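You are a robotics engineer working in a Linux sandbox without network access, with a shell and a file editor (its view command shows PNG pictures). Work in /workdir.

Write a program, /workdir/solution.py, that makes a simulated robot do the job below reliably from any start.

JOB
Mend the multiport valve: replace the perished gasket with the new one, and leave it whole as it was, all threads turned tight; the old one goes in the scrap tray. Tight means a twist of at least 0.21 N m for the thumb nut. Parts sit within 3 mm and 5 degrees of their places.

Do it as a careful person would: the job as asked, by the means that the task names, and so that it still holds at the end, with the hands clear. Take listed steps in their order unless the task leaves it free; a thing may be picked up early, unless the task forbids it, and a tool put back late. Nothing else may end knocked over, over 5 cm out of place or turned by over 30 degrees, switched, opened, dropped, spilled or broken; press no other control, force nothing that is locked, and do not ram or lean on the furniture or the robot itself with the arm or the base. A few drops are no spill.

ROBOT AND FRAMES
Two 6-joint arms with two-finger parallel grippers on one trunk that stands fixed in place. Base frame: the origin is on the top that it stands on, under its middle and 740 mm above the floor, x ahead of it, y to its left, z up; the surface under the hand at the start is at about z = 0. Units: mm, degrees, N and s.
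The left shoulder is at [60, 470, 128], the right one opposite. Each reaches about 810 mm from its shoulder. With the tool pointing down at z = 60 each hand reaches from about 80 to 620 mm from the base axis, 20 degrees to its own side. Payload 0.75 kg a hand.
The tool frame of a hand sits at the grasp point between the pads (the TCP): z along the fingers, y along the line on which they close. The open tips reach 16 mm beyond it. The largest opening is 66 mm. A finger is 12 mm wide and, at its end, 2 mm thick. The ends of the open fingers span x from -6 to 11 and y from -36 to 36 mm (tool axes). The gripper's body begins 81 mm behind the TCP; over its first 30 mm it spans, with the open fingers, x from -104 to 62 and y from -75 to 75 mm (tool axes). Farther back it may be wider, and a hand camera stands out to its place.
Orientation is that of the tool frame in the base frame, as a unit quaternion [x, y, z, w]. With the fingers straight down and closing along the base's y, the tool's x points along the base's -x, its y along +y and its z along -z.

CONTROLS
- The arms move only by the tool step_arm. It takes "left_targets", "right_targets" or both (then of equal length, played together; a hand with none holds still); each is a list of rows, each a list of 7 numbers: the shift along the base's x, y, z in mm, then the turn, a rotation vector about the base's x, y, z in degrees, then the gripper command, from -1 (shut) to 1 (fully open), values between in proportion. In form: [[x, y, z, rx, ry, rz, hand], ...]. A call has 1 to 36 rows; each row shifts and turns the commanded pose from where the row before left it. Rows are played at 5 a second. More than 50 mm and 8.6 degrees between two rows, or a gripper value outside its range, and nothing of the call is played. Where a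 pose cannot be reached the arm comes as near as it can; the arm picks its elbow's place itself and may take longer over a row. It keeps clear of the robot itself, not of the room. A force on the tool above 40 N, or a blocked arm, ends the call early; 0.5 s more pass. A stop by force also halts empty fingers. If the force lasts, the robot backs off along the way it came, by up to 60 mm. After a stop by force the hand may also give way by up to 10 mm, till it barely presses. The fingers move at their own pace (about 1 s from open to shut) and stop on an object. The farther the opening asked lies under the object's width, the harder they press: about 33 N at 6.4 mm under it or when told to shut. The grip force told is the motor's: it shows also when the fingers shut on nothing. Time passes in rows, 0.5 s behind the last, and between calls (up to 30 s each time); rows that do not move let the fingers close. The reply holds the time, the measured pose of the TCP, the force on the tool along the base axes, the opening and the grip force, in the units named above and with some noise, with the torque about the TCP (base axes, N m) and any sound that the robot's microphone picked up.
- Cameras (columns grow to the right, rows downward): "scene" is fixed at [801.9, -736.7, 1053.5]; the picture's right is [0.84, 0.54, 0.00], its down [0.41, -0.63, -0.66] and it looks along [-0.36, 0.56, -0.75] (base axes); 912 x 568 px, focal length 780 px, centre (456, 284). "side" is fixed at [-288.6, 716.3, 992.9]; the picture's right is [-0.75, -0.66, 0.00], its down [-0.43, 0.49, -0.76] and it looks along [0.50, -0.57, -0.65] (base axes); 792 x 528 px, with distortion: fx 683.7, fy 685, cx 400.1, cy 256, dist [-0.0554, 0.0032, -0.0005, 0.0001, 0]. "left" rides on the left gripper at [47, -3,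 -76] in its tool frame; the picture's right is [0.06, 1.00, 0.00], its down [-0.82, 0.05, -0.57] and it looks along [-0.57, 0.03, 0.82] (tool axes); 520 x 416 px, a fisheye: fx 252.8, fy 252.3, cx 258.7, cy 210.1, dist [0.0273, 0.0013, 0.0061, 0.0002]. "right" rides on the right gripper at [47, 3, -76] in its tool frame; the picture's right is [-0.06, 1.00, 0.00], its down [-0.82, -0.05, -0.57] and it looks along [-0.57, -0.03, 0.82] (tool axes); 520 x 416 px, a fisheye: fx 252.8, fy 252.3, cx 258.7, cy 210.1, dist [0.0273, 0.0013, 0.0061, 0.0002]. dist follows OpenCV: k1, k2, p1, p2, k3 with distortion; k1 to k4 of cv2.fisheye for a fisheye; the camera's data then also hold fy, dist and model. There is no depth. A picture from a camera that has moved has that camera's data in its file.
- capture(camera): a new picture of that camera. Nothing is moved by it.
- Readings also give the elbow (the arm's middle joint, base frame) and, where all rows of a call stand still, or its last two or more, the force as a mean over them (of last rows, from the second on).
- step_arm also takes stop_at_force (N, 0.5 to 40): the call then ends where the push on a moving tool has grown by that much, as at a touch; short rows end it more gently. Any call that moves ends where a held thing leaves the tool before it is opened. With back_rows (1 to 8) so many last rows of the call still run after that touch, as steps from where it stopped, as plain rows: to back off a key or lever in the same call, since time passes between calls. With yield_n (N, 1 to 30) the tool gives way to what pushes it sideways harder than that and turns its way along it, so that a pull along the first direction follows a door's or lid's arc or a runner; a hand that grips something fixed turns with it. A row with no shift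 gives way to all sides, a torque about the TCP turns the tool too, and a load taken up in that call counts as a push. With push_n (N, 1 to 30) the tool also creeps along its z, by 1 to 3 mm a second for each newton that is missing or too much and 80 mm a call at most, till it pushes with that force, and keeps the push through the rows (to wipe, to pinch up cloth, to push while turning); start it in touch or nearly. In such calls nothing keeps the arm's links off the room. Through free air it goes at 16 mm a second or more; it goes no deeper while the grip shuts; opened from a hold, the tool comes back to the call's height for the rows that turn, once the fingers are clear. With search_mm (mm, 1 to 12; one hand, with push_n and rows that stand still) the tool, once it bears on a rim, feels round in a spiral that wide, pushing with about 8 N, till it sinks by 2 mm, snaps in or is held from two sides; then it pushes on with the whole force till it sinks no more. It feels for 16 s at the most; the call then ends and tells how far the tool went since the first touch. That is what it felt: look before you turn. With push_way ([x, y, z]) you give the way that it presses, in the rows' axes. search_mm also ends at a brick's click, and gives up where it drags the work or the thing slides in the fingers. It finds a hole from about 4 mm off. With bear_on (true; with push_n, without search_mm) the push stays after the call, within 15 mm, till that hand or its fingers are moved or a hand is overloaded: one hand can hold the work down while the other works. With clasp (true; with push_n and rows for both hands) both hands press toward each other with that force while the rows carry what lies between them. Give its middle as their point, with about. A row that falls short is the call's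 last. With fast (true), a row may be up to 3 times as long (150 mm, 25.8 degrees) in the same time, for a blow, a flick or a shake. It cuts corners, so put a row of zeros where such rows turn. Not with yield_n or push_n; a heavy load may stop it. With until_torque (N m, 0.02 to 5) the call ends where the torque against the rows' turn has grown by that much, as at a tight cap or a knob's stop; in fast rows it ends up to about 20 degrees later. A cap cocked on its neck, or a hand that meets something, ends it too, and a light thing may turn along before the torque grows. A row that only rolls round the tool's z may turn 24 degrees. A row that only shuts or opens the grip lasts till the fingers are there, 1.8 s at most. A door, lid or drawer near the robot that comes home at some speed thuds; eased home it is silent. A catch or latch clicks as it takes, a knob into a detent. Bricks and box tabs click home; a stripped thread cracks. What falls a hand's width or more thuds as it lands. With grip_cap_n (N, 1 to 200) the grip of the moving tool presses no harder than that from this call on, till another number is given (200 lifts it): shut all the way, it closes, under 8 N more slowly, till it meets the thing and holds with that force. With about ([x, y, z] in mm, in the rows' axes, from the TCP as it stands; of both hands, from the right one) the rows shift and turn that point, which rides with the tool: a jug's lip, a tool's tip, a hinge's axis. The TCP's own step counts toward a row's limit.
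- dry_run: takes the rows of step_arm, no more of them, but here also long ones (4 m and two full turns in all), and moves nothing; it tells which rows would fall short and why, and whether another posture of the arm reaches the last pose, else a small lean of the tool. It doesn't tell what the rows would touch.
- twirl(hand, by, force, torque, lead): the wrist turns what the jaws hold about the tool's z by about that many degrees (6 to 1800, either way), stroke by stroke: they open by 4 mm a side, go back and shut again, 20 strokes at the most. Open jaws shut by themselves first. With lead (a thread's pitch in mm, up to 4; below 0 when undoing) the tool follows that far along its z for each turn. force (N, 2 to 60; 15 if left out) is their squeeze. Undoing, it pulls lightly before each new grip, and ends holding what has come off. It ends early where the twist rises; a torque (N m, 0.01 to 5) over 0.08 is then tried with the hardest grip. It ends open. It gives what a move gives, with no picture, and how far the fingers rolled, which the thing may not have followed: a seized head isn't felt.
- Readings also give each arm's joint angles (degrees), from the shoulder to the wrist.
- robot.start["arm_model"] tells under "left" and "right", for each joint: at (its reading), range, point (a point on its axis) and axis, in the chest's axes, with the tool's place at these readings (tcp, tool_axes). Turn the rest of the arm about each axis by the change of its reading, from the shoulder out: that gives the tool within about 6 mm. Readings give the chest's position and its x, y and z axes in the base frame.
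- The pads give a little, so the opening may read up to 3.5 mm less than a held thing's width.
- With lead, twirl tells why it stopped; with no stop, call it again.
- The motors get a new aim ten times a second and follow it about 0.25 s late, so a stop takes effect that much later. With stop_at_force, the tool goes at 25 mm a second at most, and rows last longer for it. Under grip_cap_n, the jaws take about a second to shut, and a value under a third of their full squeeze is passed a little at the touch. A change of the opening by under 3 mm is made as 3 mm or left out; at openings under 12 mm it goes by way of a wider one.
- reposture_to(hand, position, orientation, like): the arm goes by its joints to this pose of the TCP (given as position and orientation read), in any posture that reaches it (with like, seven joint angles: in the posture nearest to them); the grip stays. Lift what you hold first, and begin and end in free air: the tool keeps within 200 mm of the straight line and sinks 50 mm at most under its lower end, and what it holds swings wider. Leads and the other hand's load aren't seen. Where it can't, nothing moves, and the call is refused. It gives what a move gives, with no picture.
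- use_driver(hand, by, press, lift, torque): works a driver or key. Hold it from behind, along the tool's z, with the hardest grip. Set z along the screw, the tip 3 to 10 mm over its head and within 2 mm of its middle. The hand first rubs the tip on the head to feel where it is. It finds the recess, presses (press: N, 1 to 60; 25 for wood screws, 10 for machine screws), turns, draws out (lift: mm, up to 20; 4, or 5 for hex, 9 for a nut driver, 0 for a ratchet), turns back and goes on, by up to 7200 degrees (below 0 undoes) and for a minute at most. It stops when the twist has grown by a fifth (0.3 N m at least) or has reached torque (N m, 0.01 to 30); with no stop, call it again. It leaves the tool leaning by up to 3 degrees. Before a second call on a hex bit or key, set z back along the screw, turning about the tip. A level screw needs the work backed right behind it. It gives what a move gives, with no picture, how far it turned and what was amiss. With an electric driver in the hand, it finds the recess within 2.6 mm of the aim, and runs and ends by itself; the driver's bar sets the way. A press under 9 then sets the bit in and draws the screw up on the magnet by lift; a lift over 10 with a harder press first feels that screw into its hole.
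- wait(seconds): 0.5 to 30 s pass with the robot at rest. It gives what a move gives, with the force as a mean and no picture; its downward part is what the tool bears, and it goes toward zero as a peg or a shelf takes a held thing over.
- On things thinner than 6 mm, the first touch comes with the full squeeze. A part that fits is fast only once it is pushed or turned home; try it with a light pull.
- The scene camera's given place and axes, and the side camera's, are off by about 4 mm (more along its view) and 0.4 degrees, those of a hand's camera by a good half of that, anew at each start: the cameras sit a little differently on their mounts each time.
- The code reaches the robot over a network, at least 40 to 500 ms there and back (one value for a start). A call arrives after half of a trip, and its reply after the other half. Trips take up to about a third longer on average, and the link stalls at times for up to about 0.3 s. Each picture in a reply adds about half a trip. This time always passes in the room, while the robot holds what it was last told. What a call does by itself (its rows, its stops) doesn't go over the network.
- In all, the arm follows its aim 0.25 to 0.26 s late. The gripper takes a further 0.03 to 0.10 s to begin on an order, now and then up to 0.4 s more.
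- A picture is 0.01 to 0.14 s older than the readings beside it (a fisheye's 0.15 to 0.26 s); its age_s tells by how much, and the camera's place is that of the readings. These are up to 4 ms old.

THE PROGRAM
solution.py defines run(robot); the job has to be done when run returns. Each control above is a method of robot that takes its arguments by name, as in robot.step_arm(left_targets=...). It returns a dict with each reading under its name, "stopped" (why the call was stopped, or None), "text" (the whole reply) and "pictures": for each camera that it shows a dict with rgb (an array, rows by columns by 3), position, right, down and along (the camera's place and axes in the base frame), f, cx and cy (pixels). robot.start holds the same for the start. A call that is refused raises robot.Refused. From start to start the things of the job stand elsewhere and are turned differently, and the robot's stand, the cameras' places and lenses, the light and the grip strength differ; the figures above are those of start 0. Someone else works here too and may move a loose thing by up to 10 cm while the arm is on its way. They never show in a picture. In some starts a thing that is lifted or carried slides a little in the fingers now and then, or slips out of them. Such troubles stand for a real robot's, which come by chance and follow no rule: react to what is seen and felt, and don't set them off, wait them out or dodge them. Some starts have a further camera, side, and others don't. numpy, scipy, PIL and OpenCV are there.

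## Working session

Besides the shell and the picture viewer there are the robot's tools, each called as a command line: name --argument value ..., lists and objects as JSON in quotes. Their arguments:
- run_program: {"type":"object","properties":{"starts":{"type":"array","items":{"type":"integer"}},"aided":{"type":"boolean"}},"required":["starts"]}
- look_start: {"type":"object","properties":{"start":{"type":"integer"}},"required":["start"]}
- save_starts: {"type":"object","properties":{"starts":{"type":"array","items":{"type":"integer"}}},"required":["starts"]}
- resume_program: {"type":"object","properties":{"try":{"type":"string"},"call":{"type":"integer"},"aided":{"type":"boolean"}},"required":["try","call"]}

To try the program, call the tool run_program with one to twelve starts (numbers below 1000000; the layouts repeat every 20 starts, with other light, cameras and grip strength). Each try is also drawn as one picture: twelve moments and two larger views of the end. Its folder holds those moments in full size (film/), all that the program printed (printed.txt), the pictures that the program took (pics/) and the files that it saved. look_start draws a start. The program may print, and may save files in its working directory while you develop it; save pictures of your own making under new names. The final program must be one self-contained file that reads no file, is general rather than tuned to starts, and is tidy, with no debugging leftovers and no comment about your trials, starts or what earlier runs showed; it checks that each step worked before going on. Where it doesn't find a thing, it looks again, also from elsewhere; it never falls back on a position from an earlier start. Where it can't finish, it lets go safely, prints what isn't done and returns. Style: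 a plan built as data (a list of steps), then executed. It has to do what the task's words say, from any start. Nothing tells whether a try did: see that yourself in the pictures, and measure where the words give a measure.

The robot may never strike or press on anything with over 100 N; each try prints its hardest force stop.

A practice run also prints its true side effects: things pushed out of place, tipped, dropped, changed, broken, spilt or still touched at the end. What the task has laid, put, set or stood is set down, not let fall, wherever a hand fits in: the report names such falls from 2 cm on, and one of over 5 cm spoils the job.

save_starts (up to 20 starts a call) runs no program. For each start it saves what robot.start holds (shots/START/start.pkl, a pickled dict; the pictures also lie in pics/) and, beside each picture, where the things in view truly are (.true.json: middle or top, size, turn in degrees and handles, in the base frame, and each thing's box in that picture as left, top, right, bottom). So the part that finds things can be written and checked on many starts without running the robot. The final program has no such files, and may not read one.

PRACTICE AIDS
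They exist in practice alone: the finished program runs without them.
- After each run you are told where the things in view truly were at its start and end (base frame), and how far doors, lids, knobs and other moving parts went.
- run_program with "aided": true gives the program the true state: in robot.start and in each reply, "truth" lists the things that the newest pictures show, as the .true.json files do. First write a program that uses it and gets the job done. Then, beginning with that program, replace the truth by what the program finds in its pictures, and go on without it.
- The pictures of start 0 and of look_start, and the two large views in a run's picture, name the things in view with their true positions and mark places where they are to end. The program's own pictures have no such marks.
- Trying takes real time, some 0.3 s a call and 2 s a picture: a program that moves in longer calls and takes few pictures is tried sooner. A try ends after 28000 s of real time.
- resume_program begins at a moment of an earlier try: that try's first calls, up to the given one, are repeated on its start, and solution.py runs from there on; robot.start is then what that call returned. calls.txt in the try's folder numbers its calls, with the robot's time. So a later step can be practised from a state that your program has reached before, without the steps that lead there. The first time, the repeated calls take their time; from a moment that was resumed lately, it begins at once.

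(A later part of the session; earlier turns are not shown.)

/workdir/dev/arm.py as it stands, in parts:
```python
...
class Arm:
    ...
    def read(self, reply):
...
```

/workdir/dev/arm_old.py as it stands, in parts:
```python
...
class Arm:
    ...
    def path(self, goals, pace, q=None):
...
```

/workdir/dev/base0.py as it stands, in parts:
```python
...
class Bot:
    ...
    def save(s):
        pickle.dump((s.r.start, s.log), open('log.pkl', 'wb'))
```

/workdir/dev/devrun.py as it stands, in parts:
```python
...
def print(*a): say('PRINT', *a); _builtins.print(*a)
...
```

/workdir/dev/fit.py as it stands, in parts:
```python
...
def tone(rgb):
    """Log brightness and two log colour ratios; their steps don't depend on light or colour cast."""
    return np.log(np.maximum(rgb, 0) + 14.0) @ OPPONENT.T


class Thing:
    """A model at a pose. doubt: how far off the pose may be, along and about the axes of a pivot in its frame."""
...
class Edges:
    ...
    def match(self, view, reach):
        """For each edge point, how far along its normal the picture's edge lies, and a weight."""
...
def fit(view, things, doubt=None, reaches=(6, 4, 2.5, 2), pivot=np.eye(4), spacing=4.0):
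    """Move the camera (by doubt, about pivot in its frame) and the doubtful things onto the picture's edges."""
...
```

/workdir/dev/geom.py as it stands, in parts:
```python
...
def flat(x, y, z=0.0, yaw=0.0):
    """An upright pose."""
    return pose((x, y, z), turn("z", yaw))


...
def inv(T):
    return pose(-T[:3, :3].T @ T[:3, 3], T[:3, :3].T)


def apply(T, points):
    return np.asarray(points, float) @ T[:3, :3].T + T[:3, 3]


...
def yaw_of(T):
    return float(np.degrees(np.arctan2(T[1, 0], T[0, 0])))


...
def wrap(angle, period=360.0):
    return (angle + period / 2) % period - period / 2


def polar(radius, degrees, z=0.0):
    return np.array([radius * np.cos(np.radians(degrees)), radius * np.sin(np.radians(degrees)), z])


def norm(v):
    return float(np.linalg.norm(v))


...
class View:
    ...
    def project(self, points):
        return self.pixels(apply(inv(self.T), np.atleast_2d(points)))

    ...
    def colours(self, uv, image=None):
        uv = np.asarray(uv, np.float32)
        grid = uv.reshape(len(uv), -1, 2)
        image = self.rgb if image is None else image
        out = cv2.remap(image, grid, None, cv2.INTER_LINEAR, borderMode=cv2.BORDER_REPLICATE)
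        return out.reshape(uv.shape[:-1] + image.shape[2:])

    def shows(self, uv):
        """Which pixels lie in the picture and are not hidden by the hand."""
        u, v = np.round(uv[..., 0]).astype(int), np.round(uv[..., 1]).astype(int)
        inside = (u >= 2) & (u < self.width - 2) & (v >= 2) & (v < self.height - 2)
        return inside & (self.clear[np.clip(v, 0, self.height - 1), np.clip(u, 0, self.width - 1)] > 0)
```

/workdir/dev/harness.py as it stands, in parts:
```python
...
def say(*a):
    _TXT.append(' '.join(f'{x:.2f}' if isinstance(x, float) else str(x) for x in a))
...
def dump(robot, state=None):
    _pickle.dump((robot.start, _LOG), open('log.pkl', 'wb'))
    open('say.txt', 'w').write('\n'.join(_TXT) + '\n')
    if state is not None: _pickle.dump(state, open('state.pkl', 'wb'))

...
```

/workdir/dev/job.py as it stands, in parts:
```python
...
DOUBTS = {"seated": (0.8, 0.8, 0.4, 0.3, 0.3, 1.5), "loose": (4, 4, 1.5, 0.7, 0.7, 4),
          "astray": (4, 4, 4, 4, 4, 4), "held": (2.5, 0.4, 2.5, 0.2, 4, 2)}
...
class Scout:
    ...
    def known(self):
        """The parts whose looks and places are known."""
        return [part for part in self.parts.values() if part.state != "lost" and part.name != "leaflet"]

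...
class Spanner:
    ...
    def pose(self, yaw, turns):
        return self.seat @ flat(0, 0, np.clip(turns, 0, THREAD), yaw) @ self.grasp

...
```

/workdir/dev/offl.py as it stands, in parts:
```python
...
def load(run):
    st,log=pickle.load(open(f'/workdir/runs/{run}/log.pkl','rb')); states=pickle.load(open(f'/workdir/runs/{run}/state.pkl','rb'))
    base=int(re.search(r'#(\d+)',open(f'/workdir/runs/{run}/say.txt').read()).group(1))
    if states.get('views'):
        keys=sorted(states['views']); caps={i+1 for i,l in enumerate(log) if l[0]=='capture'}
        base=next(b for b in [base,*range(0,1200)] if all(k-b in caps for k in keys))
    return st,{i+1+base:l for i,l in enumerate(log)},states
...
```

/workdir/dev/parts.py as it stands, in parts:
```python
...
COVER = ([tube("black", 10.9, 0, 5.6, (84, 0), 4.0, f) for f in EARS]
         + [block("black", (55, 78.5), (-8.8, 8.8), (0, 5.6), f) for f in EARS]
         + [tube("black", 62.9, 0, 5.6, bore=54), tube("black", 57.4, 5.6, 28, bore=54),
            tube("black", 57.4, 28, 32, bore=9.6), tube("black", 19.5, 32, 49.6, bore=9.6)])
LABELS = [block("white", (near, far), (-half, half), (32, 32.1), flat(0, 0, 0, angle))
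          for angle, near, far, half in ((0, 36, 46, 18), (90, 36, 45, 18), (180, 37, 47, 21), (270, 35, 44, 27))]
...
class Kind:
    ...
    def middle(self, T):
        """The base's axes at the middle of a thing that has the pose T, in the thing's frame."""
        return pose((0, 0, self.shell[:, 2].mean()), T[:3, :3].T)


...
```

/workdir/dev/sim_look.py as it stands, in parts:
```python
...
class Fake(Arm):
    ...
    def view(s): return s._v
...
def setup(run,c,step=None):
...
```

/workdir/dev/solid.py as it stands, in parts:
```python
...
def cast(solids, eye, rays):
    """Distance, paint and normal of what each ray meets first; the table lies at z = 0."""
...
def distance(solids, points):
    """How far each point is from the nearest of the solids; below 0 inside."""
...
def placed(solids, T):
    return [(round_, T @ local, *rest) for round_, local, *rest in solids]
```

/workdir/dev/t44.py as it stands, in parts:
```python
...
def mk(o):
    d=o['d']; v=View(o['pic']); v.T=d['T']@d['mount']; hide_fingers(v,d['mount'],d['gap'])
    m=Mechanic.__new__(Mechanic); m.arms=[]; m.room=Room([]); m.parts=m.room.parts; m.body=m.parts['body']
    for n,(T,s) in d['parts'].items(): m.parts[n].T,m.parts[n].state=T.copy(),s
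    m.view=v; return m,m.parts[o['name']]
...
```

```bash
cd /workdir; cat dev/t63.py; cat dev/sim_look.py; cat dev/harness.py | head -120; grep -n "cover" runs/046_start123/say.txt | sed -n 1,80p | cut -c1-260
```

```text
from t44 import *
from PIL import Image
ims=[]
for run,c,base in (('045_start76',421,405),('045_start76',424,405),('044_start78',302,285)):
    st,log,states=load(run); d=states['views'][c]; o=dict(d=d,pic=log[c][2]['pictures'][d['side']],name='cover'); m,p=mk(o); v=m.view
    p.kind=KINDS['cover'].fallen[0]; pads=pose((3,0,p.kind.pad)); hold=inv(d['T'])@p.T; out=[]
    for doubt in ((7.5,1.2,7.5,.6,12,6),(7.5,2.4,7.5,6,12,6),(7.5,3,7.5,12,12,12)):
        ts=[]
        for a in range(-140,141,20):
            T=d['T']@pads@pose(R=turn('y',a))@inv(pads)@hold
            t=Thing(p.kind.solids,T,doubt,pivot=inv(T)@d['T']@pads); e=fit(v,[t],None,(30,22,16,10,6,4,2.5,2)); t.e=e; ts.append(t)
        t=max(ts,key=lambda t:t.seen*t.support**2); out.append(f'{t.seen}/{t.support:.2f} {twist(inv(pads)@inv(d["T"])@t.T@inv(hold)@pads).round()}')
    print(out); im=v.rgb.clip(0,255).astype(np.uint8).copy()
    for q,w in zip(t.e.uv,t.e.weight*(abs(t.e.miss)<1)): cv2.circle(im,tuple(int(x) for x in q),1,(0,255,0) if w>.15 else (255,0,0),-1)
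    ims.append(im)
Image.fromarray(np.hstack(ims)).save('/tmp/o.png')
from offl import *
import job, time
from job import *
LOG=[]
job.say=lambda *a: LOG.append(' '.join(f'{x:.2f}' if isinstance(x,float) else str(x) for x in a))
for n in ('note_view','note_look','note_spot','note_arm','note_sink','note_swing'): setattr(job,n,lambda *a: None)
class Fake(Arm):
    T=None
    def learn(s,*a): pass
    def view(s): return s._v
_C={}
def setup(run,c,step=None):
    if run not in _C: _C.clear(); _C[run]=load(run)
    st,log,states=_C[run]; v,d=view_at(log,states,c)
    S=states[max(k for k in states if isinstance(k,int) and states[k]['call']<c)]
    m=Mechanic.__new__(Mechanic); m.arms=[]
    for ad in S['arms']:
        a=Fake.__new__(Fake); a.__dict__.update(ad); a.load=None; a.limits[4,0]=CROOK; m.arms.append(a)
    m.room=Room(m.arms); m.parts=m.room.parts; m.body=m.parts['body']
    m.room.floor.bare,m.room.floor.paper=(x.astype(np.float32) for x in S['floor'])
    for n,(T,s) in d['parts'].items(): m.parts[n].T,m.parts[n].state=T.copy(),s
    a=next(a for a in m.arms if a.side==d['side']); a.T,a.mount,a.gap,a._v=d['T'],d['mount'],d['gap'],v
    if d['load']: a.load=m.parts[d['load']]; a.hold=inv(a.T)@a.load.T; a.grasp=inv(a.hold)
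    m.busy=a
    return m,a
if __name__=='__main__':
    for arg in sys.argv[1:]:
        run,cs=arg.split(':')
        for c in cs.split(','):
            m,a=setup(run,int(c)); LOG.clear(); t=time.time(); seen=m.look(a)
            print(run,c,a.load and a.load.name,'seen',a.load in seen,a.load and f'swing {a.swing:.0f} tilt {tilt_of(a.load.T):.0f}',f'{time.time()-t:.1f}s',LOG)
            if a.load and abs(a.swing)>14:
                t=time.time(); poses=m.room.draw(a); print('   draw',[(T[:3,3].round(0).tolist(),round(180-tilt_of(T))) for T in poses[::-6][::-1]],f'{time.time()-t:.1f}s')


# DEV harness
import pickle as _pickle, builtins as _builtins, traceback as _tb
np.set_printoptions(suppress=True, precision=1, linewidth=200)
_LOG, _TXT = [], []
def say(*a):
    _TXT.append(' '.join(f'{x:.2f}' if isinstance(x, float) else str(x) for x in a))
class Spy:
    def __init__(s, robot):
        s.__dict__.update(r=robot, start=robot.start, Refused=robot.Refused, n=0, truth=robot.start.get('truth'), time=robot.start.get('time_s', 0))
    def __getattr__(s, name):
        def f(**k):
            try:
                r = getattr(s.r, name)(**k)
            except s.r.Refused as e:
                say('REFUSED', name, e); raise
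            s.n += 1
            if r.get('truth') is not None: s.truth = r['truth']
            s.time = r.get('time_s', s.time)
            _LOG.append((name, k, r))
            if name not in ('capture', 'dry_run'):
                extra = [l for l in r['text'].split('\n') if l.split(':')[0] not in _KEYS and 'allow' not in l and 'mean force' not in l and not l.startswith('truth')]
                if extra or r['stopped']: say(f'  #{s.n} t={s.time}', name, extra, 'STOPPED ' + str(r['stopped']) if r['stopped'] else '')
            return r
        return f
_KEYS = {'time_s', 'chest position', 'chest axes'} | {h + '_' + k for h in ('left', 'right') for k in ('position', 'orientation', 'force', 'torque', 'finger_gap', 'finger_force', 'joint angles', 'elbow')}
def dump(robot, state=None):
    _pickle.dump((robot.start, _LOG), open('log.pkl', 'wb'))
    open('say.txt', 'w').write('\n'.join(_TXT) + '\n')
    if state is not None: _pickle.dump(state, open('state.pkl', 'wb'))

import signal as _signal
class _Watchdog(BaseException): pass
def _bark(*a):
    _signal.alarm(20); raise _Watchdog('watchdog')
def watchdog(seconds):
    try:
        _signal.signal(_signal.SIGALRM, _bark); _signal.alarm(seconds)
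    except ValueError:
        import threading, os
        t = threading.Timer(seconds, lambda: os._exit(3)); t.daemon = True; t.start()
4:#7 t=24 look left arm [ 8.7 -3.4  5.3  2.1 -1.9 -2.5] lever:53/1.00 cover:110/0.93 nut 1:29/0.99 nut 2:23/0.90 nut 3:36/0.88 body:188/0.94
5:#9 t=27 look left arm [ 0.2 -0.1  0.3 -0.   0.  -0. ] lever:60/0.94 cover:112/0.93 nut 1:43/1.00 nut 2:28/0.91 nut 3:46/0.99 body:207/0.93
6:#11 t=34 look left arm [-0.3  0.   0.1  0.1 -0.1  0. ] lever:84/0.80 cover:144/0.86 nut 1:51/0.95 nut 2:57/0.87 nut 3:61/0.94 body:169/0.91
7:#13 t=39 look left arm [ 0.3  0.   1.2 -0.   0.   0. ] lever:50/0.98 cover:89/0.79 nut 2:30/0.94 body:131/0.64
10:#15 t=46 look left arm [-0.5 -0.2 -0.6  0.1 -0.1  0. ] lever:51/0.97 cover:88/0.84 nut 2:35/0.93 body:84/0.69
15:#20 t=60 look right arm [-11.3  10.   -2.7   2.1  -1.4  -0.3] lever:71/0.97 cover:115/0.90 new gasket:182/0.92 nut 1:27/0.94 nut 2:31/0.95 nut 3:32/0.90 body:195/0.94
16:#22 t=64 look right arm [-0.2 -0.3  0.3  0.1 -0.1  0. ] lever:60/0.94 cover:111/0.88 new gasket:214/0.95 nut 1:37/0.93 nut 2:45/0.98 nut 3:28/0.92 body:208/0.86
17:#24 t=72 look right arm [ 0.1 -0.3 -0.1 -0.   0.1  0.1] lever:94/0.94 cover:148/0.89 new gasket:244/0.94 nut 1:27/0.93 nut 2:45/0.95 nut 3:64/0.96 body:189/0.92
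18:#26 t=77 look right arm [ 0.1 -1.2  1.   0.   0.   0. ] lever:51/1.00 cover:82/0.65 nut 3:29/0.85 body:125/0.62
20:#28 t=82 look right arm [-0.1  0.1 -0.2  0.2 -0.1  0. ] lever:52/0.96 cover:85/0.85 nut 3:34/0.94 tray:36/0.77 body:86/0.69
24:#32 t=93 look right arm [ 0.4  0.4 -0.1 -0.   0.  -0. ] lever:95/0.91 cover:131/0.87 new gasket:38/0.82 nut 1:62/0.89 nut 2:64/0.86 nut 3:62/0.91 tray:44/0.85 body:147/0.95
29:#40 t=107 look right arm [-0.   0.1 -0.   0.   0.   0. ] lever:77/0.85 cover:91/0.92 rotor:9/1.00 nut 1:4/1.00 nut 2:47/0.91 nut 3:39/0.92 tray:53/0.83 body:120/0.94
41:#55 t=138 look left arm [-0.5  0.1 -0.  -0.  -0.  -0. ] lever:33/1.00 cover:164/0.88 rotor:47/0.86 new gasket:125/0.91 nut 1:62/0.88 nut 3:60/0.88 body:107/0.85
60:#95 t=301 look left arm [-0.7  0.   0.  -0.  -0.1  0. ] cover:119/0.80 rotor:16/0.93 new gasket:44/0.84 nut 1:49/0.83 nut 3:73/0.95 body:168/0.75
63:#97 t=307 look left arm [ 0.7 -0.1  0.1  0.   0.   0.1] cover:9/0.88 new gasket:135/0.93 nut 1:54/0.84 body:67/0.98
69:#106 t=320 look left arm [ 0.1  0.1  0.1  0.   0.  -0. ] cover:35/0.81 new gasket:200/0.92 nut 1:60/0.87 body:115/0.84
72:#108 t=325 look left arm [-0.1 -0.1  0.1  0.  -0.   0. ] cover:124/0.91 rotor:30/0.77 new gasket:295/0.94 nut 2:64/0.92 nut 3:31/0.93 body:104/0.73
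90:#149 t=488 look left arm [-0.4  0.1 -0.1  0.  -0.   0. ] cover:140/0.90 rotor:6/0.86 new gasket:195/0.96 nut 1:27/0.92 nut 2:49/0.81 body:178/0.89
93:#151 t=495 look left arm [ 0. -0.  0.  0.  0.  0.] cover:28/0.59 new gasket:190/0.92 nut 1:77/0.90 nut 2:56/0.87 body:117/0.67
100:#161 t=509 look left arm [-0.1 -0.2  0.2  0.   0.   0. ] cover:35/0.46 new gasket:202/0.92 nut 1:76/0.99 nut 2:61/0.96 body:142/0.74
103:#164 t=519 look right arm [-0.3 -0.   0.2  0.   0.   0. ] lever:52/0.90 cover:125/0.86 rotor:32/0.93 new gasket:101/0.87 nut 3:65/0.93 body:118/0.75
121:#198 t=667 look right arm [ 0.4  0.3  0.1 -0.   0.1 -0. ] lever:57/0.97 cover:128/0.84 rotor:4/1.00 nut 3:50/0.77 tray:50/0.96 body:140/0.88
124:#200 t=673 look right arm [ 0.   0.4  0.1 -0.   0.  -0.1] lever:15/0.93 cover:28/0.72 nut 3:48/0.82 tray:61/0.83 body:119/0.68
130:#209 t=686 look right arm [-0.3  0.   0.1 -0.   0.   0. ] lever:10/0.79 cover:43/0.88 nut 3:54/0.91 tray:52/0.78 body:135/0.70
132:==== step 8 park ('cover',) #209 t=686 real 435 cpu 44
133:#211 t=692 look right arm [ 0.1  0.2 -0.3 -0.   0.   0. ] cover:165/0.87 rotor:42/0.95 new gasket:203/0.91 nut 1:36/0.93 body:205/0.90
134:       cover moved [ 0.1 -0.1 -0.2  0.1 -0.   0.1] at [248.7   2.7  74.8] y1 t0.1 true [258, 0, 100] y0 t0 err [ 8.7  2.9 -0.2]
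135:#214 t=699 took cover right T [248.7   5.  125.6] head 75 lean 0 q [70. 30. 66.  0. 82. -5.] gap 38.20
137:#217 t=705 look right arm [0. 0. 0. 0. 0. 0.] cover:246/0.88 new gasket:6/1.00 nut 1:4/1.00 body:51/0.86
138:       cover moved [-0.1 -0.4  0.3  0.1 -0.1 -0.1] at [249.4   4.3 159.7] y1 t0.3 true [259, 1, 185] y0 t0 err [ 8.3  3.3 -0.3]
139:#219 t=711 look right arm [0. 0. 0. 0. 0. 0.] lever:54/0.95 cover:239/0.88
140:       cover moved [-0.  -0.  -0.1 -0.1 -0.1  0.1] at [ 514.4 -396.    84.8] y-45 t0.4 true [516, -414, 109] y-45 t1 err [11.3  5.3  0.7]
145:#228 t=724 look right arm [0. 0. 0. 0. 0. 0.] lever:23/0.99 cover:225/0.80
146:       cover moved [-0.  -0.   0.1 -0.7  0.2 -0.2] at [ 516.9 -397.1    0.6] y-45 t0.2 true [518, -415, 25] y-46 t0 err [11.6  5.2  0.6]
223:#327 t=904 look right arm [0. 0. 0. 0. 0. 0.] lever:42/1.00 cover:126/0.88 old gasket:76/0.99 tray:74/0.90
224:#329 t=913 look right arm [0. 0. 0. 0. 0. 0.] lever:42/0.98 cover:161/0.85 old gasket:108/0.98 tray:80/0.87
226:#331 t=923 look right arm [0. 0. 0. 0. 0. 0.] lever:5/1.00 cover:54/0.88 rotor:157/0.82 old gasket:31/0.96 tray:67/0.79
249:==== step 13 fit_in ('cover',) #356 t=962 real 645 cpu 82
250:#358 t=968 look right arm [0. 0. 0. 0. 0. 0.] lever:27/0.98 cover:175/0.80
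251:       cover moved [ 0.   0.3  0.3 -0.1  0.1 -0. ] at [ 517.2 -396.9    0.9] y-45 t0.3 true [518, -415, 25] y-46 t0 err [11.9  5.4  0.9]
252:#363 t=978 took cover right T [ 520.2 -396.    51.2] head 15 lean 0 q [ 9. 24. 92.  0. 62. -6.] gap 39.20
254:#366 t=984 look right arm [0. 0. 0. 0. 0. 0.] lever:27/0.98 cover:202/0.85
255:       cover moved [-0.3 -0.5  0.   0.4 -0.3  0.2] at [ 515.  -397.7   84.7] y-46 t0.4 true [516, -416, 108] y-46 t0 err [11.6  5.7  1.8]
256:#368 t=989 look right arm [0. 0. 0. 0. 0. 0.] lever:41/0.88 cover:209/0.83 rotor:10/1.00 nut 2:3/1.00 body:30/0.99
257:       cover moved [ 0.1  0.1 -5.1 -0.2  0.1 -0.9] at [248.1   4.8 156.2] y-0 t0.4 true [257, 0, 181] y-6 t0 err [9.2 4.7 0.1]
258:#370 t=993 look right arm [0. 0. 0. 0. 0. 0.] lever:9/1.00 cover:204/0.79 rotor:3/0.75 body:50/0.99
259:       cover moved [ 0.   0.   0.  -0.1 -0.  -0.2] at [249.9   3.6 117.9] y1 t0.2 true [259, -1, 143] y-5 t0 err [ 8.8  4.8 -0.1]
264:#380 t=1007 look right arm [ 0. -0. -0. -0.  0. -0.] cover:207/0.88 rotor:17/0.52 body:72/0.95
265:       cover moved [ 0.  -0.   0.  -0.1 -0.  -0.2] at [248.3   2.1  94.8] y0 t0.4 true [258, -3, 119] y-5 t0 err [8.4 5.2 0.8]
271:#393 t=1041 look right arm [0. 0. 0. 0. 0. 0.] cover:212/0.84 rotor:17/0.59 body:59/0.97
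272:       cover moved [-0.7 -2.2  1.2 -2.2  0.9  0.4] at [248.    0.6  96.2] y1 t2.5 true [258, -4, 121] y-9 t2 err [ 8.4  5.9 -0.1]
282:#407 t=1059 look right arm [-0.2  0.  -0.  -0.  -0.  -0. ] cover:169/0.85 rotor:56/0.71 body:103/0.85
283:       cover moved [-0.4 -0.3 -0.  -0.2  0.1 -0.4] at [248.7   3.2  75. ] y0 t0.2 true [258, -3, 100] y-12 t0 err [8.6 6.2 0.1]
284:held misfit cover 0.37 0.01 0.38 -0.20
285:#411 t=1065 look right arm [ 0.2 -0.   0.1 -0.   0.  -0. ] cover:150/0.82 rotor:52/0.89 body:134/0.88
286:       cover moved [ 0.1  0.  -0.1 -0.1  0.2 -2.6] at [248.8   3.4  75.1] y-2 t0.2 true [258, -3, 100] y-12 t0 err [8.7 5.5 0.1]
287:misfit cover 0.54 0.10 0.26 -2.77 False
289:#414 t=1076 look left arm [ 0.  -0.1 -0.   0.   0.  -0. ] cover:59/0.72 nut 1:57/0.89 nut 2:72/0.90 body:142/0.82
293:#424 t=1091 look left arm [ 0.1 -0.   0.   0.   0.  -0. ] cover:54/0.73 nut 1:54/0.76 nut 2:78/0.87 body:125/0.80
295:#426 t=1096 look left arm [-0.5 -0.4 -0.1  0.1 -0.  -0. ] lever:30/1.00 cover:143/0.65 rotor:46/0.85 nut 1:54/0.80 nut 3:39/0.98 body:119/0.72
297:#428 t=1099 look left arm [-0.1  0.1 -0.  -0.  -0.  -0. ] lever:33/0.99 cover:114/0.54 rotor:53/0.81 nut 1:55/0.80 nut 3:37/0.96 body:87/0.69
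305:#439 t=1114 look left arm [ 0.1 -0.1 -0.   0.   0.  -0. ] lever:34/1.00 cover:115/0.59 rotor:49/0.76 nut 1:62/0.84 nut 3:29/0.87 body:76/0.63
308:#443 t=1119 look left arm [-0.1  0.1 -0.  -0.  -0.  -0. ] lever:42/1.00 cover:137/0.69 rotor:46/0.84 nut 1:65/0.87 nut 3:38/0.95 body:111/0.77
312:#445 t=1122 look left arm [-0.1 -0.1  0.   0.  -0.  -0. ] lever:33/1.00 cover:124/0.68 rotor:47/0.84 nut 1:74/0.87 nut 3:39/0.94 body:98/0.72
331:#485 t=1288 look left arm [ 0.1 -0.1  0.   0.   0.   0. ] lever:31/0.96 cover:127/0.68 rotor:51/0.80 nut 1:79/0.84 nut 3:40/0.95 body:99/0.68
335:#487 t=1293 look left arm [ 0.2  0.1  0.1 -0.   0.   0. ] cover:67/0.49 nut 2:59/0.89 body:112/0.59
339:#496 t=1307 look left arm [ 0. -0.  0. -0.  0.  0.] cover:60/0.46 nut 2:54/0.88 body:97/0.49
341:#498 t=1311 look left arm [ 0.1  0.1 -0.  -0.   0.   0. ] cover:79/0.63 rotor:35/0.89 nut 2:51/0.84 body:121/0.57
343:#500 t=1314 look left arm [ 0.1  0.1 -0.1 -0.   0.   0. ] cover:60/0.58 rotor:28/0.64 nut 2:51/0.79 body:119/0.62
351:#509 t=1332 look left arm [-0.1 -0.  -0.1  0.  -0.   0. ] cover:64/0.54 rotor:29/0.65 nut 2:47/0.83 body:116/0.60
354:#513 t=1338 look left arm [-0.1 -0.   0.   0.  -0.  -0. ] cover:102/0.72 rotor:33/0.84 nut 1:29/0.96 nut 2:56/0.83 body:113/0.65
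358:#515 t=1341 look left arm [-0.1  0.1  0.  -0.  -0.   0. ] cover:105/0.76 rotor:30/0.87 nut 1:7/1.00 nut 2:59/0.90 body:102/0.56
379:#552 t=1500 look left arm [-0.  -0.1  0.1  0.  -0.  -0. ] cover:108/0.79 rotor:29/0.84 nut 1:8/1.00 nut 2:61/0.88 body:104/0.64
383:#555 t=1510 look right arm [-0.1 -0.   0.1  0.   0.   0. ] cover:36/0.47 old gasket:206/0.94 nut 3:60/0.86 tray:48/0.76 body:104/0.76
387:#565 t=1525 look right arm [-0.  0.  0. -0.  0.  0.] cover:27/0.53 old gasket:206/0.94 nut 1:1/0.19 nut 3:49/0.84 tray:51/0.80 body:87/0.81
389:#567 t=1529 look right arm [ 0.  -0.1 -0.1  0.   0.  -0. ] lever:52/0.89 cover:69/0.65 rotor:37/0.96 nut 2:29/0.98 nut 3:49/0.84 body:123/0.70
391:#569 t=1533 look right arm [ 0.1  0.1 -0.1 -0.  -0.   0. ] lever:47/0.92 cover:69/0.76 rotor:30/0.75 nut 2:42/0.97 nut 3:46/0.87 body:120/0.82
399:#577 t=1542 look right arm [-0.1 -0.1 -0.1  0.  -0.  -0. ] lever:36/0.82 cover:65/0.73 rotor:31/0.73 nut 2:40/0.97 nut 3:50/0.86 body:118/0.76
402:#581 t=1548 look right arm [-0. -0. -0.  0.  0. -0.] lever:52/0.90 cover:104/0.72 rotor:34/0.87 nut 2:51/0.93 nut 3:56/0.87 body:111/0.73
406:#583 t=1550 look right arm [ 0.   0.2  0.  -0.   0.   0. ] lever:52/0.88 cover:104/0.71 rotor:32/0.84 nut 2:46/0.96 nut 3:51/0.76 body:109/0.67
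```

```bash
cd /workdir/dev; cat t44.py | head -40; cat offl.py | head -60; cat > t64.py <<'E'
from sim_look import *
from PIL import Image
ims=[]
run='046_start123'
for c in (366,368,370,380,407,411):
    m,a=setup(run,c); v=a._v
    ims.append(v.rgb.clip(0,255).astype(np.uint8))
Image.fromarray(np.vstack([np.hstack(ims[:3]),np.hstack(ims[3:])])).save('/tmp/o.png')
E
OMP_NUM_THREADS=1 python3 t64.py
```

```text
# all hypotheses of the upright and tilted search on the cases of t43
from sim_look import *
from t43 import TRUE
import find as F
def mk(o):
    d=o['d']; v=View(o['pic']); v.T=d['T']@d['mount']; hide_fingers(v,d['mount'],d['gap'])
    m=Mechanic.__new__(Mechanic); m.arms=[]; m.room=Room([]); m.parts=m.room.parts; m.body=m.parts['body']
    for n,(T,s) in d['parts'].items(): m.parts[n].T,m.parts[n].state=T.copy(),s
    m.view=v; return m,m.parts[o['name']]
def err(o,T):
    t=o['truth']; c=apply(T,TRUE[o['name']][1])-o['off']; tl=tilt_of(T); tt=t['tilt']
    if 'gasket' in o['name']: tt=min(tt,180-tt); tl=min(tl,180-tl)
    return norm(c-t['centre']),tl-tt
def one(o):
    m,p=mk(o); v=m.view; kind=p.kind; t0=time.time()
    aim=np.array(o['truth']['centre'],float)+o['off']+[30,-20,0]
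    known=[x for x in m.known() if x is not p]; others=[Thing(x.kind.solids,x.T,None,False) for x in known]
    for x in m.room.standing(p):
        if x.kind is kind or x.name=='leaflet': v.hide(apply(x.T,x.kind.shell))
    g=guesses(v,kind,aim[:2,None]+[-170,170],0)
    if norm(aim[:2]-m.body.T[:2,3])<130: g+=guesses(v,kind,m.body.T[:2,3:]+[-90,90],80,2)
    F.TRIED.clear(); find(v,kind,g,others); a=list(F.TRIED); F.TRIED.clear()
    for T,_ in g: find(v,kind,tilted(v,kind,T),others,True)
    def d(t):
        ps=painted(v,kind,t.T[None,:3,3],t.T[None,:3,:3])[0]; e=err(o,t.T)
        return (t.support*(t.seen>=20)+.5*ps,f'{t.seen}/{t.support:.2f} p{ps:.2f} e{e[0]:.0f},{e[1]:.0f}')
    A=sorted(map(d,a))[::-1]; B=sorted(map(d,F.TRIED))[::-1]
    return f"{o['run'][1:].replace('_start',':')}:{o['c']} {o['name'][:5]} t{o['truth']['tilt']} {norm(aim-v.T[:3,3]):.0f}mm U[{A[0][1] if A else ''}] T[{' | '.join(b[1] for b in B[:2])}] {time.time()-t0:.0f}s"
if __name__=='__main__':
    from multiprocessing import Pool
    cs=[o for o in pickle.load(open('/tmp/c43.pkl','rb')) if o['name'] not in NUTS and eval(sys.argv[1])]
    print('\n'.join(Pool(2).map(one,cs,1)))
from t22 import *
from room import *
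import re
np.set_printoptions(suppress=True, precision=1, linewidth=200)
def load(run):
    st,log=pickle.load(open(f'/workdir/runs/{run}/log.pkl','rb')); states=pickle.load(open(f'/workdir/runs/{run}/state.pkl','rb'))
    base=int(re.search(r'#(\d+)',open(f'/workdir/runs/{run}/say.txt').read()).group(1))
    if states.get('views'):
        keys=sorted(states['views']); caps={i+1 for i,l in enumerate(log) if l[0]=='capture'}
        base=next(b for b in [base,*range(0,1200)] if all(k-b in caps for k in keys))
    return st,{i+1+base:l for i,l in enumerate(log)},states
def view_at(log,states,c):
    d=states['views'][c]; v=View(log[c][2]['pictures'][d['side']]); v.T=d['T']@d['mount']; hide_fingers(v,d['mount'],d['gap']); return v,d
def old_views(run):
    st,log,states=load(run); S=states[1]; arms={}
    for ad in S['arms']:
        a=Arm.__new__(Arm); a.__dict__.update(ad); arms[a.side]=a
    out={}
    for c,(n,k,r) in log.items():
        if 'left_position' in r:
            for a in arms.values(): a.read(r)
        elif k['camera'] in arms:
            a=arms[k['camera']]; v=View(r['pictures'][a.side]); v.T=a.T@a.mount; hide_fingers(v,a.mount,a.gap); out[c]=v
    return out,S
```

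View /tmp/o.png

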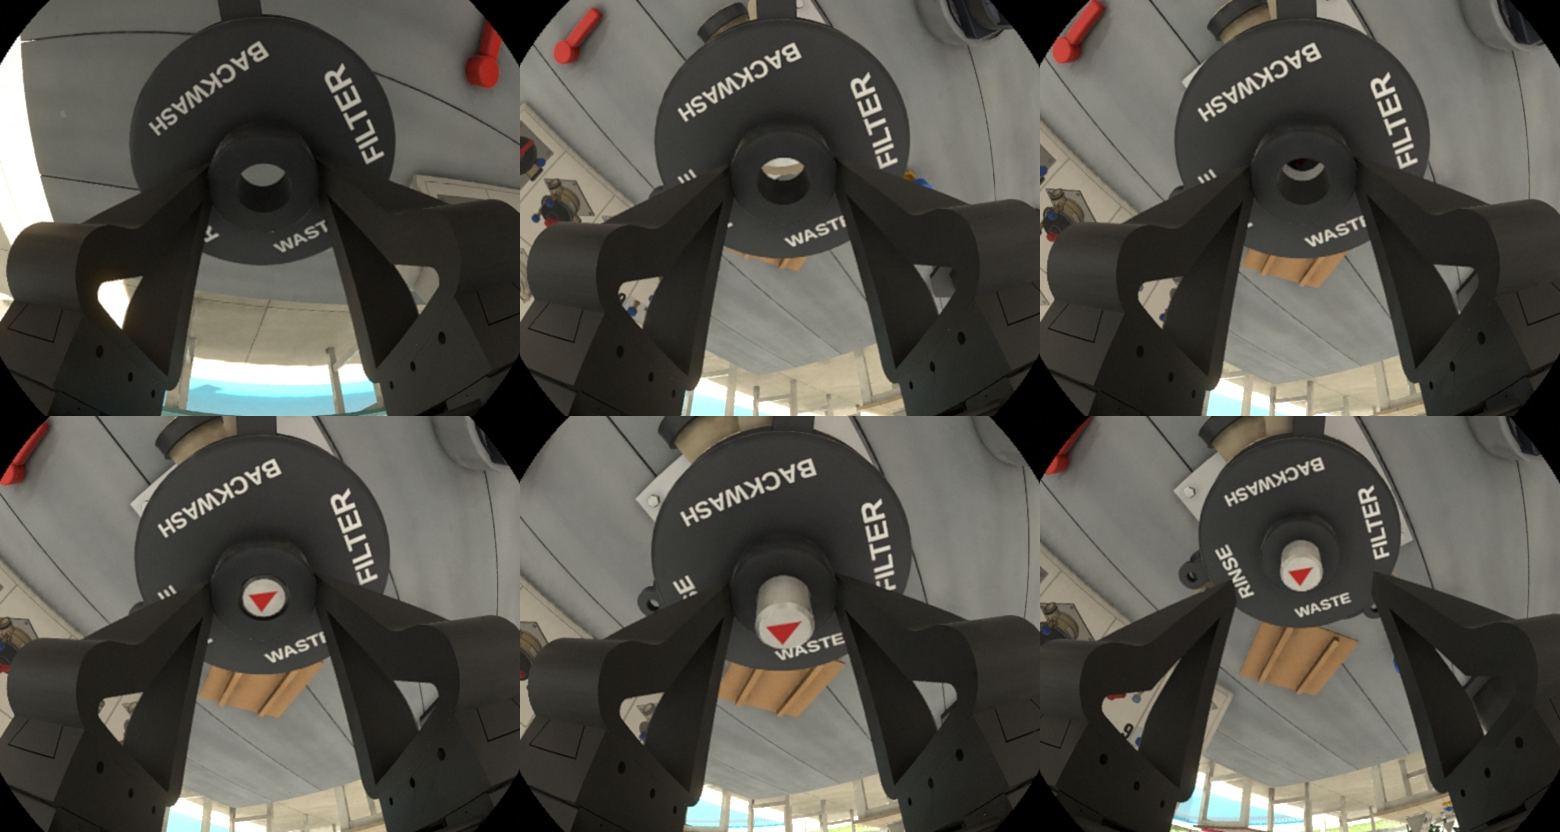

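```bash
cd /workdir/dev; cat find.py; ls ../runs | sed 's/_start.*//' | uniq -c | tail -15
```

```text
from parts import *


# ---------------------------------------------------------------- finding things by their colours

BENCH = np.array([[-40.0, 720.0], [-600.0, 600.0]])
HINT = 0.17  # the least score of a guess that is worth following up
TRIED = []  # DEV
RIVALS = ("table", "black", "blue", "red", "card")  # the paints that every other is told from
AKIN = {"worn": "beige", "red": "maroon"}           # and those that one alone is told from


def grid(bounds, cell, z=0.0):
    x, y = np.meshgrid(*(np.arange(lo, hi, cell) for lo, hi in bounds))
    return np.stack([x, y, np.full_like(x, z)], -1)


def likeness(view):
    """For each pixel, how likely each paint is, once the table has been made grey."""
    if view.likeness is None:
        uv = view.project(grid(BENCH, 8.0).reshape(-1, 3))
        seen = view.colours(uv[view.shows(uv)])
        tones = tone(seen)
        grey = seen[(np.abs(tones[:, 1:]).max(1) < 0.3) & (tones[:, 0] > 4.3)]
        gain = COLOURS[0] / np.median(grey, 0) if len(grey) > 20 else 1.0
        tones = tone(cv2.GaussianBlur(view.rgb, (0, 0), 0.7) * gain).astype(np.float32)
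        odds = {}
        for name, paint in zip(PAINTS, tone(COLOURS) * [1, 0.85, 0.85] - [0.04, 0, 0]):
            spread = np.r_[0.22, np.full(2, 0.04 + 0.28 * norm(paint[1:]))]
            odds[name] = np.exp(-0.5 * (((tones - paint) / spread).astype(np.float32) ** 2).sum(2))
        rivals = sum(odds[name] for name in RIVALS) + 0.01
        view.likeness = {name: odd / (rivals + odd * (name not in RIVALS) + odds.get(AKIN.get(name), 0))
                         for name, odd in odds.items()}
    return view.likeness


def plan_view(view, image, points, unseen):
    """What a picture-sized map holds at a grid of points."""
    local = apply(inv(view.T), points.reshape(-1, 3))
    uv = view.pixels(local).reshape(*points.shape[:2], 2)
    ahead = local[:, 2].reshape(points.shape[:2]) > 5
    return np.where(view.shows(uv) & ahead, view.colours(uv, image), unseen).astype(np.float32)


def stencils(solids, paints):
    """A model from above: the size of a cell, and for each telling paint and level a stencil that sums to zero."""
    eye = np.array([0, 0, 2e4])
    corners = outline(solids, eye, 10.0)[0]
    radius, height = np.hypot(*corners[:, :2].T).max(), corners[:, 2].max()
    cell, margin = max(2.0, radius / 32), 6 + 0.1 * radius
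    half = int((radius + margin) / cell + 1) * cell
    cells = grid([(-half, half + 1)] * 2, cell)
    rays = cells.reshape(-1, 3) - eye
    rays /= np.linalg.norm(rays, axis=1)[:, None]
    far, paint, _ = cast(solids, eye, rays)
    z, paint = (eye[2] + far * rays[:, 2]).reshape(cells.shape[:2]), paint.reshape(cells.shape[:2])
    level, found = np.round(z / max(10.0, height / 6)), []
    around = cv2.getStructuringElement(cv2.MORPH_ELLIPSE, (2 * int(margin / cell) + 1,) * 2)
    paints = [name for name in paints if (paint == PAINTS.index(name)).any()]
    for name in paints:
        mine = paint == PAINTS.index(name)
        parts = [mine & (level == k) for k in np.unique(level[mine])]
        parts = [part for part in parts if part.sum() > 0.1 * mine.sum()]
        for part in parts:
            beside = (cv2.dilate(part.astype(np.uint8), around) > 0) & ~mine
            stencil = part / part.sum() - beside / max(beside.sum(), 1)
            share = part.sum() / sum(p.sum() for p in parts) / len(paints)
            found.append((name, z[part].mean(), (share * stencil).astype(np.float32)))
    return cell, found


def candidates(view, solids, paints, turns, bounds, count=3):
    """The upright poses, best first, at which a model's colours show in a view, with their scores."""
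    cell, parts = stencils(solids, paints)
    size = len(parts[0][2])
    bounds = np.array(bounds) + np.array([-0.5, 0.5]) * size * cell
    maps = [plan_view(view, likeness(view)[name], grid(bounds, cell, z), 0.2) for name, z, _ in parts]
    best, yaws = np.zeros_like(maps[0]), np.zeros_like(maps[0])
    for yaw in turns:
        M = cv2.getRotationMatrix2D(((size - 1) / 2,) * 2, -yaw, 1.0)
        score = sum(cv2.filter2D(image, -1, cv2.warpAffine(stencil, M, (size, size)))
                    for image, (_, _, stencil) in zip(maps, parts))
        yaws[score > best] = yaw
        best = np.maximum(best, score)
    rim, found = size // 2, []
    best[:rim], best[-rim:], best[:, :rim], best[:, -rim:] = 0, 0, 0, 0
    for _ in range(count):
        _, score, _, (i, j) = cv2.minMaxLoc(best)
        found.append((flat(*(bounds[:, 0] + [i * cell, j * cell]), 0, yaws[j, i]), score))
        cv2.circle(best, (i, j), size // 4, 0, -1)
    return found


def guesses(view, kind, bounds, level=0.0, count=3):
    """The poses, with their scores, at which a thing of this kind may lie on a level."""
    found = []
    for rest in kind.rests:
        period, lying = kind.period if abs(rest[2, 2]) > 0.999 else 360, raised(rest, level)
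        solids, turns = placed(kind.sketch or kind.at(rest).solids, lying), np.arange(0, period or 1, 430 / kind.size)
        found += [(T @ lying, score) for T, score in candidates(view, solids, kind.paints, turns, bounds, count)]
    return [guess for guess in found if guess[1] > 0.08]


def best_first(guessed):
    return sorted(guessed, key=lambda guess: -guess[1])


@cache
def marks(kind):
    """Points on a thing that should show a paint, and points beside them that should not, with their weights."""
    cell, parts = stencils(kind.sketch or kind.solids, kind.paints)
    found = []
    for name, z, stencil in parts:
        half = len(stencil) // 2 * cell
        points = grid([(-half, half + 1)] * 2, cell, z)
        for side in (stencil > 0, stencil < 0):
            chosen = np.random.default_rng(0).permutation(points[side])[:60]
            found += [(name, chosen, stencil[side].sum())] if len(chosen) else []
    return found


def painted(view, kind, places, turns):
    """How well a thing's colours show at each of many places and rotation matrices."""
    maps, turns = likeness(view), turns.transpose(0, 2, 1)
    return sum(weight * plan_view(view, maps[name], points @ turns + places[:, None], 0.2).mean(1)
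               for name, points, weight in marks(kind))


def tilted(view, kind, T, count=4000):
    """The poses near a guess, tilted and raised as on something else, at which a thing's colours show best."""
    random, middle = np.random.default_rng(0), kind.middle(T)[:3, 3]
    ray = view.T[:3, 3] - apply(T, middle)
    places = apply(T, middle) + random.uniform(0, 40, (count, 1)) * ray / ray[2]
    turns = Rotation.from_euler("z", random.uniform(0, 360, (count, 1)))
    for spread in (1.0, 0.45, 0.3, 0.2, 0.12, 0.08):
        places = places + random.normal(0, 10 * spread, (count, 3))
        turns = Rotation.from_rotvec(random.normal(0, 20 * spread, (count, 3)), degrees=True) * turns
        scores = painted(view, kind, places - turns.apply(middle), turns.as_matrix())
        best = np.repeat(scores.argsort()[::-1][:count // 25], 25)
        places, turns, scores = places[best], turns[best], scores[best]
    found = []
    for place, R, score in zip(places[::25], turns.as_matrix()[::25], scores[::25]):
        T = pose(place - R @ middle, R)
        if all(norm(twist(inv(T) @ other)) > 14 for other, _ in found):
            found.append((T, score))
    return found[:4]


def overlap(view, kind, T, others):
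    """Of the pixels round a thing that show its paints or should, the share that does both; rims count little."""
    uv = view.project(apply(T, kind.shell))
    cells = grid(np.c_[uv.min(0) - 6, uv.max(0) + 6], max(1.0, np.ptp(uv, axis=0).max() / 60))
    uv = cells[..., :2].reshape(-1, 2)
    eye, rays = view.T[:3, 3], view.rays(uv) @ view.T[:3, :3].T
    far, paint, _ = cast(placed(kind.sketch or kind.at(T).solids, T), eye, rays)
    hidden = cast([solid for other in others for solid in placed(other.solids, other.T)], eye, rays)[0] < far - 2
    both = either = 0.0
    for name in kind.paints:
        due, shown = (paint == PAINTS.index(name)).astype(np.float32), view.colours(uv, likeness(view)[name])
        rim = cv2.morphologyEx(due.reshape(cells.shape[:2]), cv2.MORPH_GRADIENT, None).ravel()
        weight = view.shows(uv) * ~hidden * (1 - 0.75 * rim)
        both, either = both + weight @ (due * shown), either + weight @ np.maximum(due, shown)
    return both / max(either, 1.0)


def find(view, kind, guessed, others=(), least=0.5):
    """Of the guesses, the thing whose edges a view shows best, with at least this share of them; or None."""
    found = []
    for T in (T for T, score in guessed if score > HINT):
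        height = apply(T, kind.shell)[:, 2].min()
        if not kind.rests_at(T):
            doubt = [7, 7, 12, 10, 10, 8]
        else:
            doubt = [7, 7, 2, 1, 1, 6] if height < 20 else [7, 7, 5, 5, 5, 6]
        thing = Thing(kind.at(T).solids, T, doubt, pivot=kind.middle(T))
        packing = [Thing(kind.packing, flat(*T[:2, 3]), None, False)] if kind.packing and 6 < height < 20 else []
        fit(view, [thing, *others, *packing], None, (10, 6, 4, 2.5, 2))
        thing.score = next(score for G, score in guessed if G is T)  # DEV
        TRIED.append(thing)  # DEV
        enough = max(20, 0.4 * kind.size * view.focal[0] / norm(T[:3, 3] - view.T[:3, 3]))
        if thing.seen >= enough and thing.support > least:
            merit = thing.support + 0.3 * np.log(thing.seen) + 3 * overlap(view, kind, thing.T, others)
            found.append((merit + 0.2 * kind.rests_at(T), thing))
    return max(found, key=lambda pair: pair[0])[1] if found else None


class Floor:
    """Which parts of the table the pictures have shown bare, and which like paper."""
    CELL = 5.0
    BOUNDS = np.array([[-100.0, 900.0], [-700.0, 700.0]])

    def __init__(self):
        self.points = grid(self.BOUNDS, self.CELL)
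        self.bare, self.paper = np.zeros((2, *self.points.shape[:2]), np.float32)

    def add(self, view):
        maps = likeness(view)
        self.bare = np.maximum(self.bare, plan_view(view, maps["table"] * (1 - maps["paper"]), self.points, 0))
        self.paper = np.maximum(self.paper, plan_view(view, maps["paper"], self.points, 0))

    def at(self, image, points):
        i, j = np.round((points[..., :2] - self.BOUNDS[:, 0]) / self.CELL).astype(int).T
        return image[np.clip(j, 0, image.shape[0] - 1), np.clip(i, 0, image.shape[1] - 1)].T

    def leaflet(self):
        """Where a sheet of the leaflet's width stands facing the robot, with bare table before and beside it."""
        image = cv2.GaussianBlur(self.paper * (1 - self.bare) - self.bare, (0, 0), 1.0)
        front, side = np.linspace(-195, 195, 14), np.linspace(-85, -35, 4)
        rims = [np.array([(-96 + d, y, 0) for y in front] + [(x, s * (210 - d), 0) for x in side for s in (1, -1)])
                for d in (10, -14)]
        places, best = grid([(250, 760), (-300, 300)], self.CELL).reshape(-1, 1, 3), (0.0, None)
        for yaw in np.arange(-45, 46, 3.0):
            inner, outer = (self.at(image, places + rim @ turn("z", yaw).T).mean(1) for rim in rims)
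            k = (inner - outer).argmax()
            best = max(best, (inner[k] - outer[k], flat(*places[k, 0], yaw)), key=lambda pair: pair[0])
        self.score = best[0]  # DEV
        return best[1] if best[0] > 0.45 else None
      1 034
      1 035
      1 036
     12 037
     12 038
     12 039
     12 040
     12 041
     12 042
     12 043
      1 044
      1 045
     12 046
      1 x76
      1 x78
```

```bash
cd /workdir/dev; cat > t65.py <<'E'
from sim_look import *
import glob,os
out=[]
for p in sorted(glob.glob('/workdir/runs/04[0-6]_start*')):
    run=os.path.basename(p)
    if not os.path.exists(p+'/state.pkl'): continue
    L=open(p+'/say.txt').read().split('\n'); cs=[]
    for i,l in enumerate(L):
        mm=re.match(r'\s+cover moved.* y(-?\d+) t([\d.]+) true \[.*\] y(-?\d+) t(\d+)',l)
        if mm and int(mm.group(4))<12:
            j=i-1
            while not L[j].startswith('#'): j-=1
            cs.append((int(L[j].split()[0][1:]),int(mm.group(1)),int(mm.group(3))))
    if not cs: continue
    try: st,log,states=load(run)
    except Exception as e: continue
    for c,y,ty in cs:
        if c in states['views']:
            d=states['views'][c]; out.append(dict(run=run,c=c,d=d,pic=log[c][2]['pictures'][d['side']],y=y,ty=ty,name='cover'))
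pickle.dump(out,open('/tmp/c65.pkl','wb')); print(len(out),len({o['run'] for o in out}))
print([(o['run'],o['c'],o['y'],o['ty']) for o in out if abs(wrap(o['y']-o['ty']))>3])
E
OMP_NUM_THREADS=1 python3 t65.py
```

```text
1188 36
[('043_start20', 678, 50, 44), ('043_start26', 647, 48, 44), ('043_start26', 649, 49, 44), ('043_start35', 594, 180, 175), ('043_start35', 596, 180, 176), ('044_start78', 319, 5, -1), ('046_start123', 368, 0, -6), ('046_start123', 370, 1, -5), ('046_start123', 380, 0, -5), ('046_start123', 393, 1, -9), ('046_start123', 407, 0, -12), ('046_start123', 411, -2, -12)]
```

```bash
cd /workdir/dev; cat > t66.py <<'E'
from sim_look import *
from t44 import mk
def label_yaw(view,T,span=24):
    pts=np.array([polar(r,a,32.05) for r in np.arange(34,50,1.5) for a in range(360)])
    uv=view.project(apply(T,pts)); ok=view.shows(uv)
    eye=view.T[:3,3]; rays=apply(T,pts)-eye; far=np.linalg.norm(rays,axis=1)
    ok&=cast(placed(COVER,T),eye,rays/far[:,None])[0]>far-2
    b=tone(view.colours(uv))[:,0]
    ok=ok.reshape(-1,360); b=b.reshape(-1,360); mask=(distance(LABELS,pts)<0).reshape(-1,360)
    sc=[]
    for k in range(-span,span+1):
        mk_=np.roll(mask,k,1)[ok]; sc.append(np.corrcoef(mk_,b[ok])[0,1])
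    sc=np.array(sc); return sc.argmax()-span, sc.max()
def one(o):
    m,p=mk(o); v=m.view; d=o['d']; held=d['load']=='cover'; T0=p.T.copy(); res=[]
    others=[Thing(x.kind.solids,x.T,None,False) for x in m.known() if x is not p]
    doubt=DOUBTS[p.state]; pivot=lambda T: inv(T)@d['T']@pose((3,0,9)) if held else p.kind.middle(T)
    t=Thing(COVER,T0,doubt,pivot=pivot(T0)); fit(v,[t,*others],None,(10,6,4,2.5,2)); T1=t.T
    ly,ls=label_yaw(v,T1); t0=time.time()
    ts=[]
    for yaw in range(-16,17,4):
        T=T1@flat(0,0,0,yaw); t=Thing(COVER,T,doubt,pivot=pivot(T)); fit(v,[t,*others],None,(6,4,2.5,2)); ts.append((wrap(yaw_of(t.T)-o['ty']),t.seen,t.support))
    return o['run'],o['c'],held,wrap(yaw_of(T1)-o['ty']),wrap(yaw_of(T1)+ly-o['ty']),ls,ts,time.time()-t0
if __name__=='__main__':
    from multiprocessing import Pool
    cs=pickle.load(open('/tmp/c65.pkl','rb')); cs=[o for i,o in enumerate(cs) if i%7==0 or abs(wrap(o['y']-o['ty']))>3]
    R=Pool(2).map(one,cs,1); pickle.dump(R,open('/tmp/r66.pkl','wb'))
    e1=np.array([r[4] for r in R]); best=np.array([max(r[6],key=lambda t:t[1]*t[2]**2)[0] for r in R])
    print(len(R),'label err pct',np.percentile(e1,[0,2,10,50,90,98,100]),'score',np.percentile([r[5] for r in R],[0,10,50,100])*100)
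    print('multi err pct',np.percentile(best,[0,2,10,50,90,98,100]),np.mean([r[7] for r in R]))
    for r,b in zip(R,best):
        if abs(r[3])>3 or abs(r[4])>3.5 or abs(b)>3: print(r[0],r[1],r[2],f'fit {r[3]:.1f} label {r[4]:.1f}/{r[5]:.2f} multi {b:.1f}',' '.join(f'{t[0]:.0f}:{t[1]*t[2]**2:.0f}' for t in r[6]))
E
time OMP_NUM_THREADS=1 python3 t66.py
```

```text
179 label err pct [-3.3 -1.  -0.5 -0.1  0.5  1.   2. ] score [13.5 58.9 68.1 84.4]
multi err pct [-15.5  -0.9  -0.4   0.    0.6   3.8  20.1] 0.9562448283147545
043_start20 678 False fit 5.6 label 1.6/0.74 multi 20.1 -8:0 -4:0 0:0 4:0 9:0 13:0 17:0 20:0 24:0
043_start20 849 False fit 1.0 label 1.0/0.77 multi 3.2 -15:1 -10:1 -6:1 -2:0 3:1 6:1 11:1 15:0 19:0
043_start26 647 False fit 3.3 label 1.3/0.72 multi 1.6 -11:0 -7:0 -3:1 2:1 5:0 8:1 12:0 16:0 20:0
043_start26 649 False fit 5.0 label 2.0/0.60 multi 5.6 -6:0 -1:0 3:0 6:0 10:0 13:0 17:0 21:0 24:0
043_start29 940 False fit 0.2 label -0.8/0.59 multi 4.5 -16:0 -12:0 -8:0 -4:0 -0:0 4:0 8:0 12:0 16:0
043_start31 874 False fit 2.4 label 0.4/0.74 multi 3.2 -11:0 -7:0 -3:0 0:0 3:0 8:0 11:0 15:0 18:0
043_start35 594 True fit 5.0 label -0.0/0.57 multi 0.5 -11:89 -7:109 -3:126 1:162 5:141 9:136 13:107 17:89 21:80
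043_start35 596 True fit 3.9 label -1.1/0.57 multi -0.6 -12:86 -8:111 -4:123 -1:166 4:144 8:139 12:110 16:86 20:83
043_start35 832 False fit 0.1 label -0.9/0.57 multi -15.5 -15:0 -11:0 -7:0 -3:0 0:0 4:0 8:0 12:0 16:0
044_start78 319 False fit 4.7 label -3.3/0.13 multi 6.0 -11:0 -8:0 -2:0 0:0 6:0 9:0 10:0 20:0 20:0
046_start123 368 True fit 5.8 label 0.8/0.63 multi 0.5 -10:97 -5:114 0:161 1:161 6:139 10:133 14:119 20:110 21:108
046_start123 370 True fit 5.6 label -0.4/0.64 multi 0.4 -10:89 -6:95 0:162 0:162 6:132 10:123 14:112 18:108 21:93
046_start123 380 True fit 5.2 label 0.2/0.64 multi 0.4 -11:96 -7:116 -3:134 0:189 5:166 9:150 13:137 17:122 20:113
046_start123 393 True fit 10.0 label 1.0/0.64 multi 0.8 -4:123 1:213 1:212 6:155 10:154 14:143 18:135 22:131 26:112
046_start123 407 True fit 12.4 label 0.4/0.58 multi 0.8 -4:102 1:199 6:134 8:127 12:128 17:120 20:122 24:105 28:104
046_start123 411 False fit 9.7 label 0.7/0.72 multi 0.7 -4:74 1:180 1:183 6:100 10:105 15:100 18:98 22:80 28:63
real	1m44.597s
user	3m19.976s
sys	0m1.052s
```

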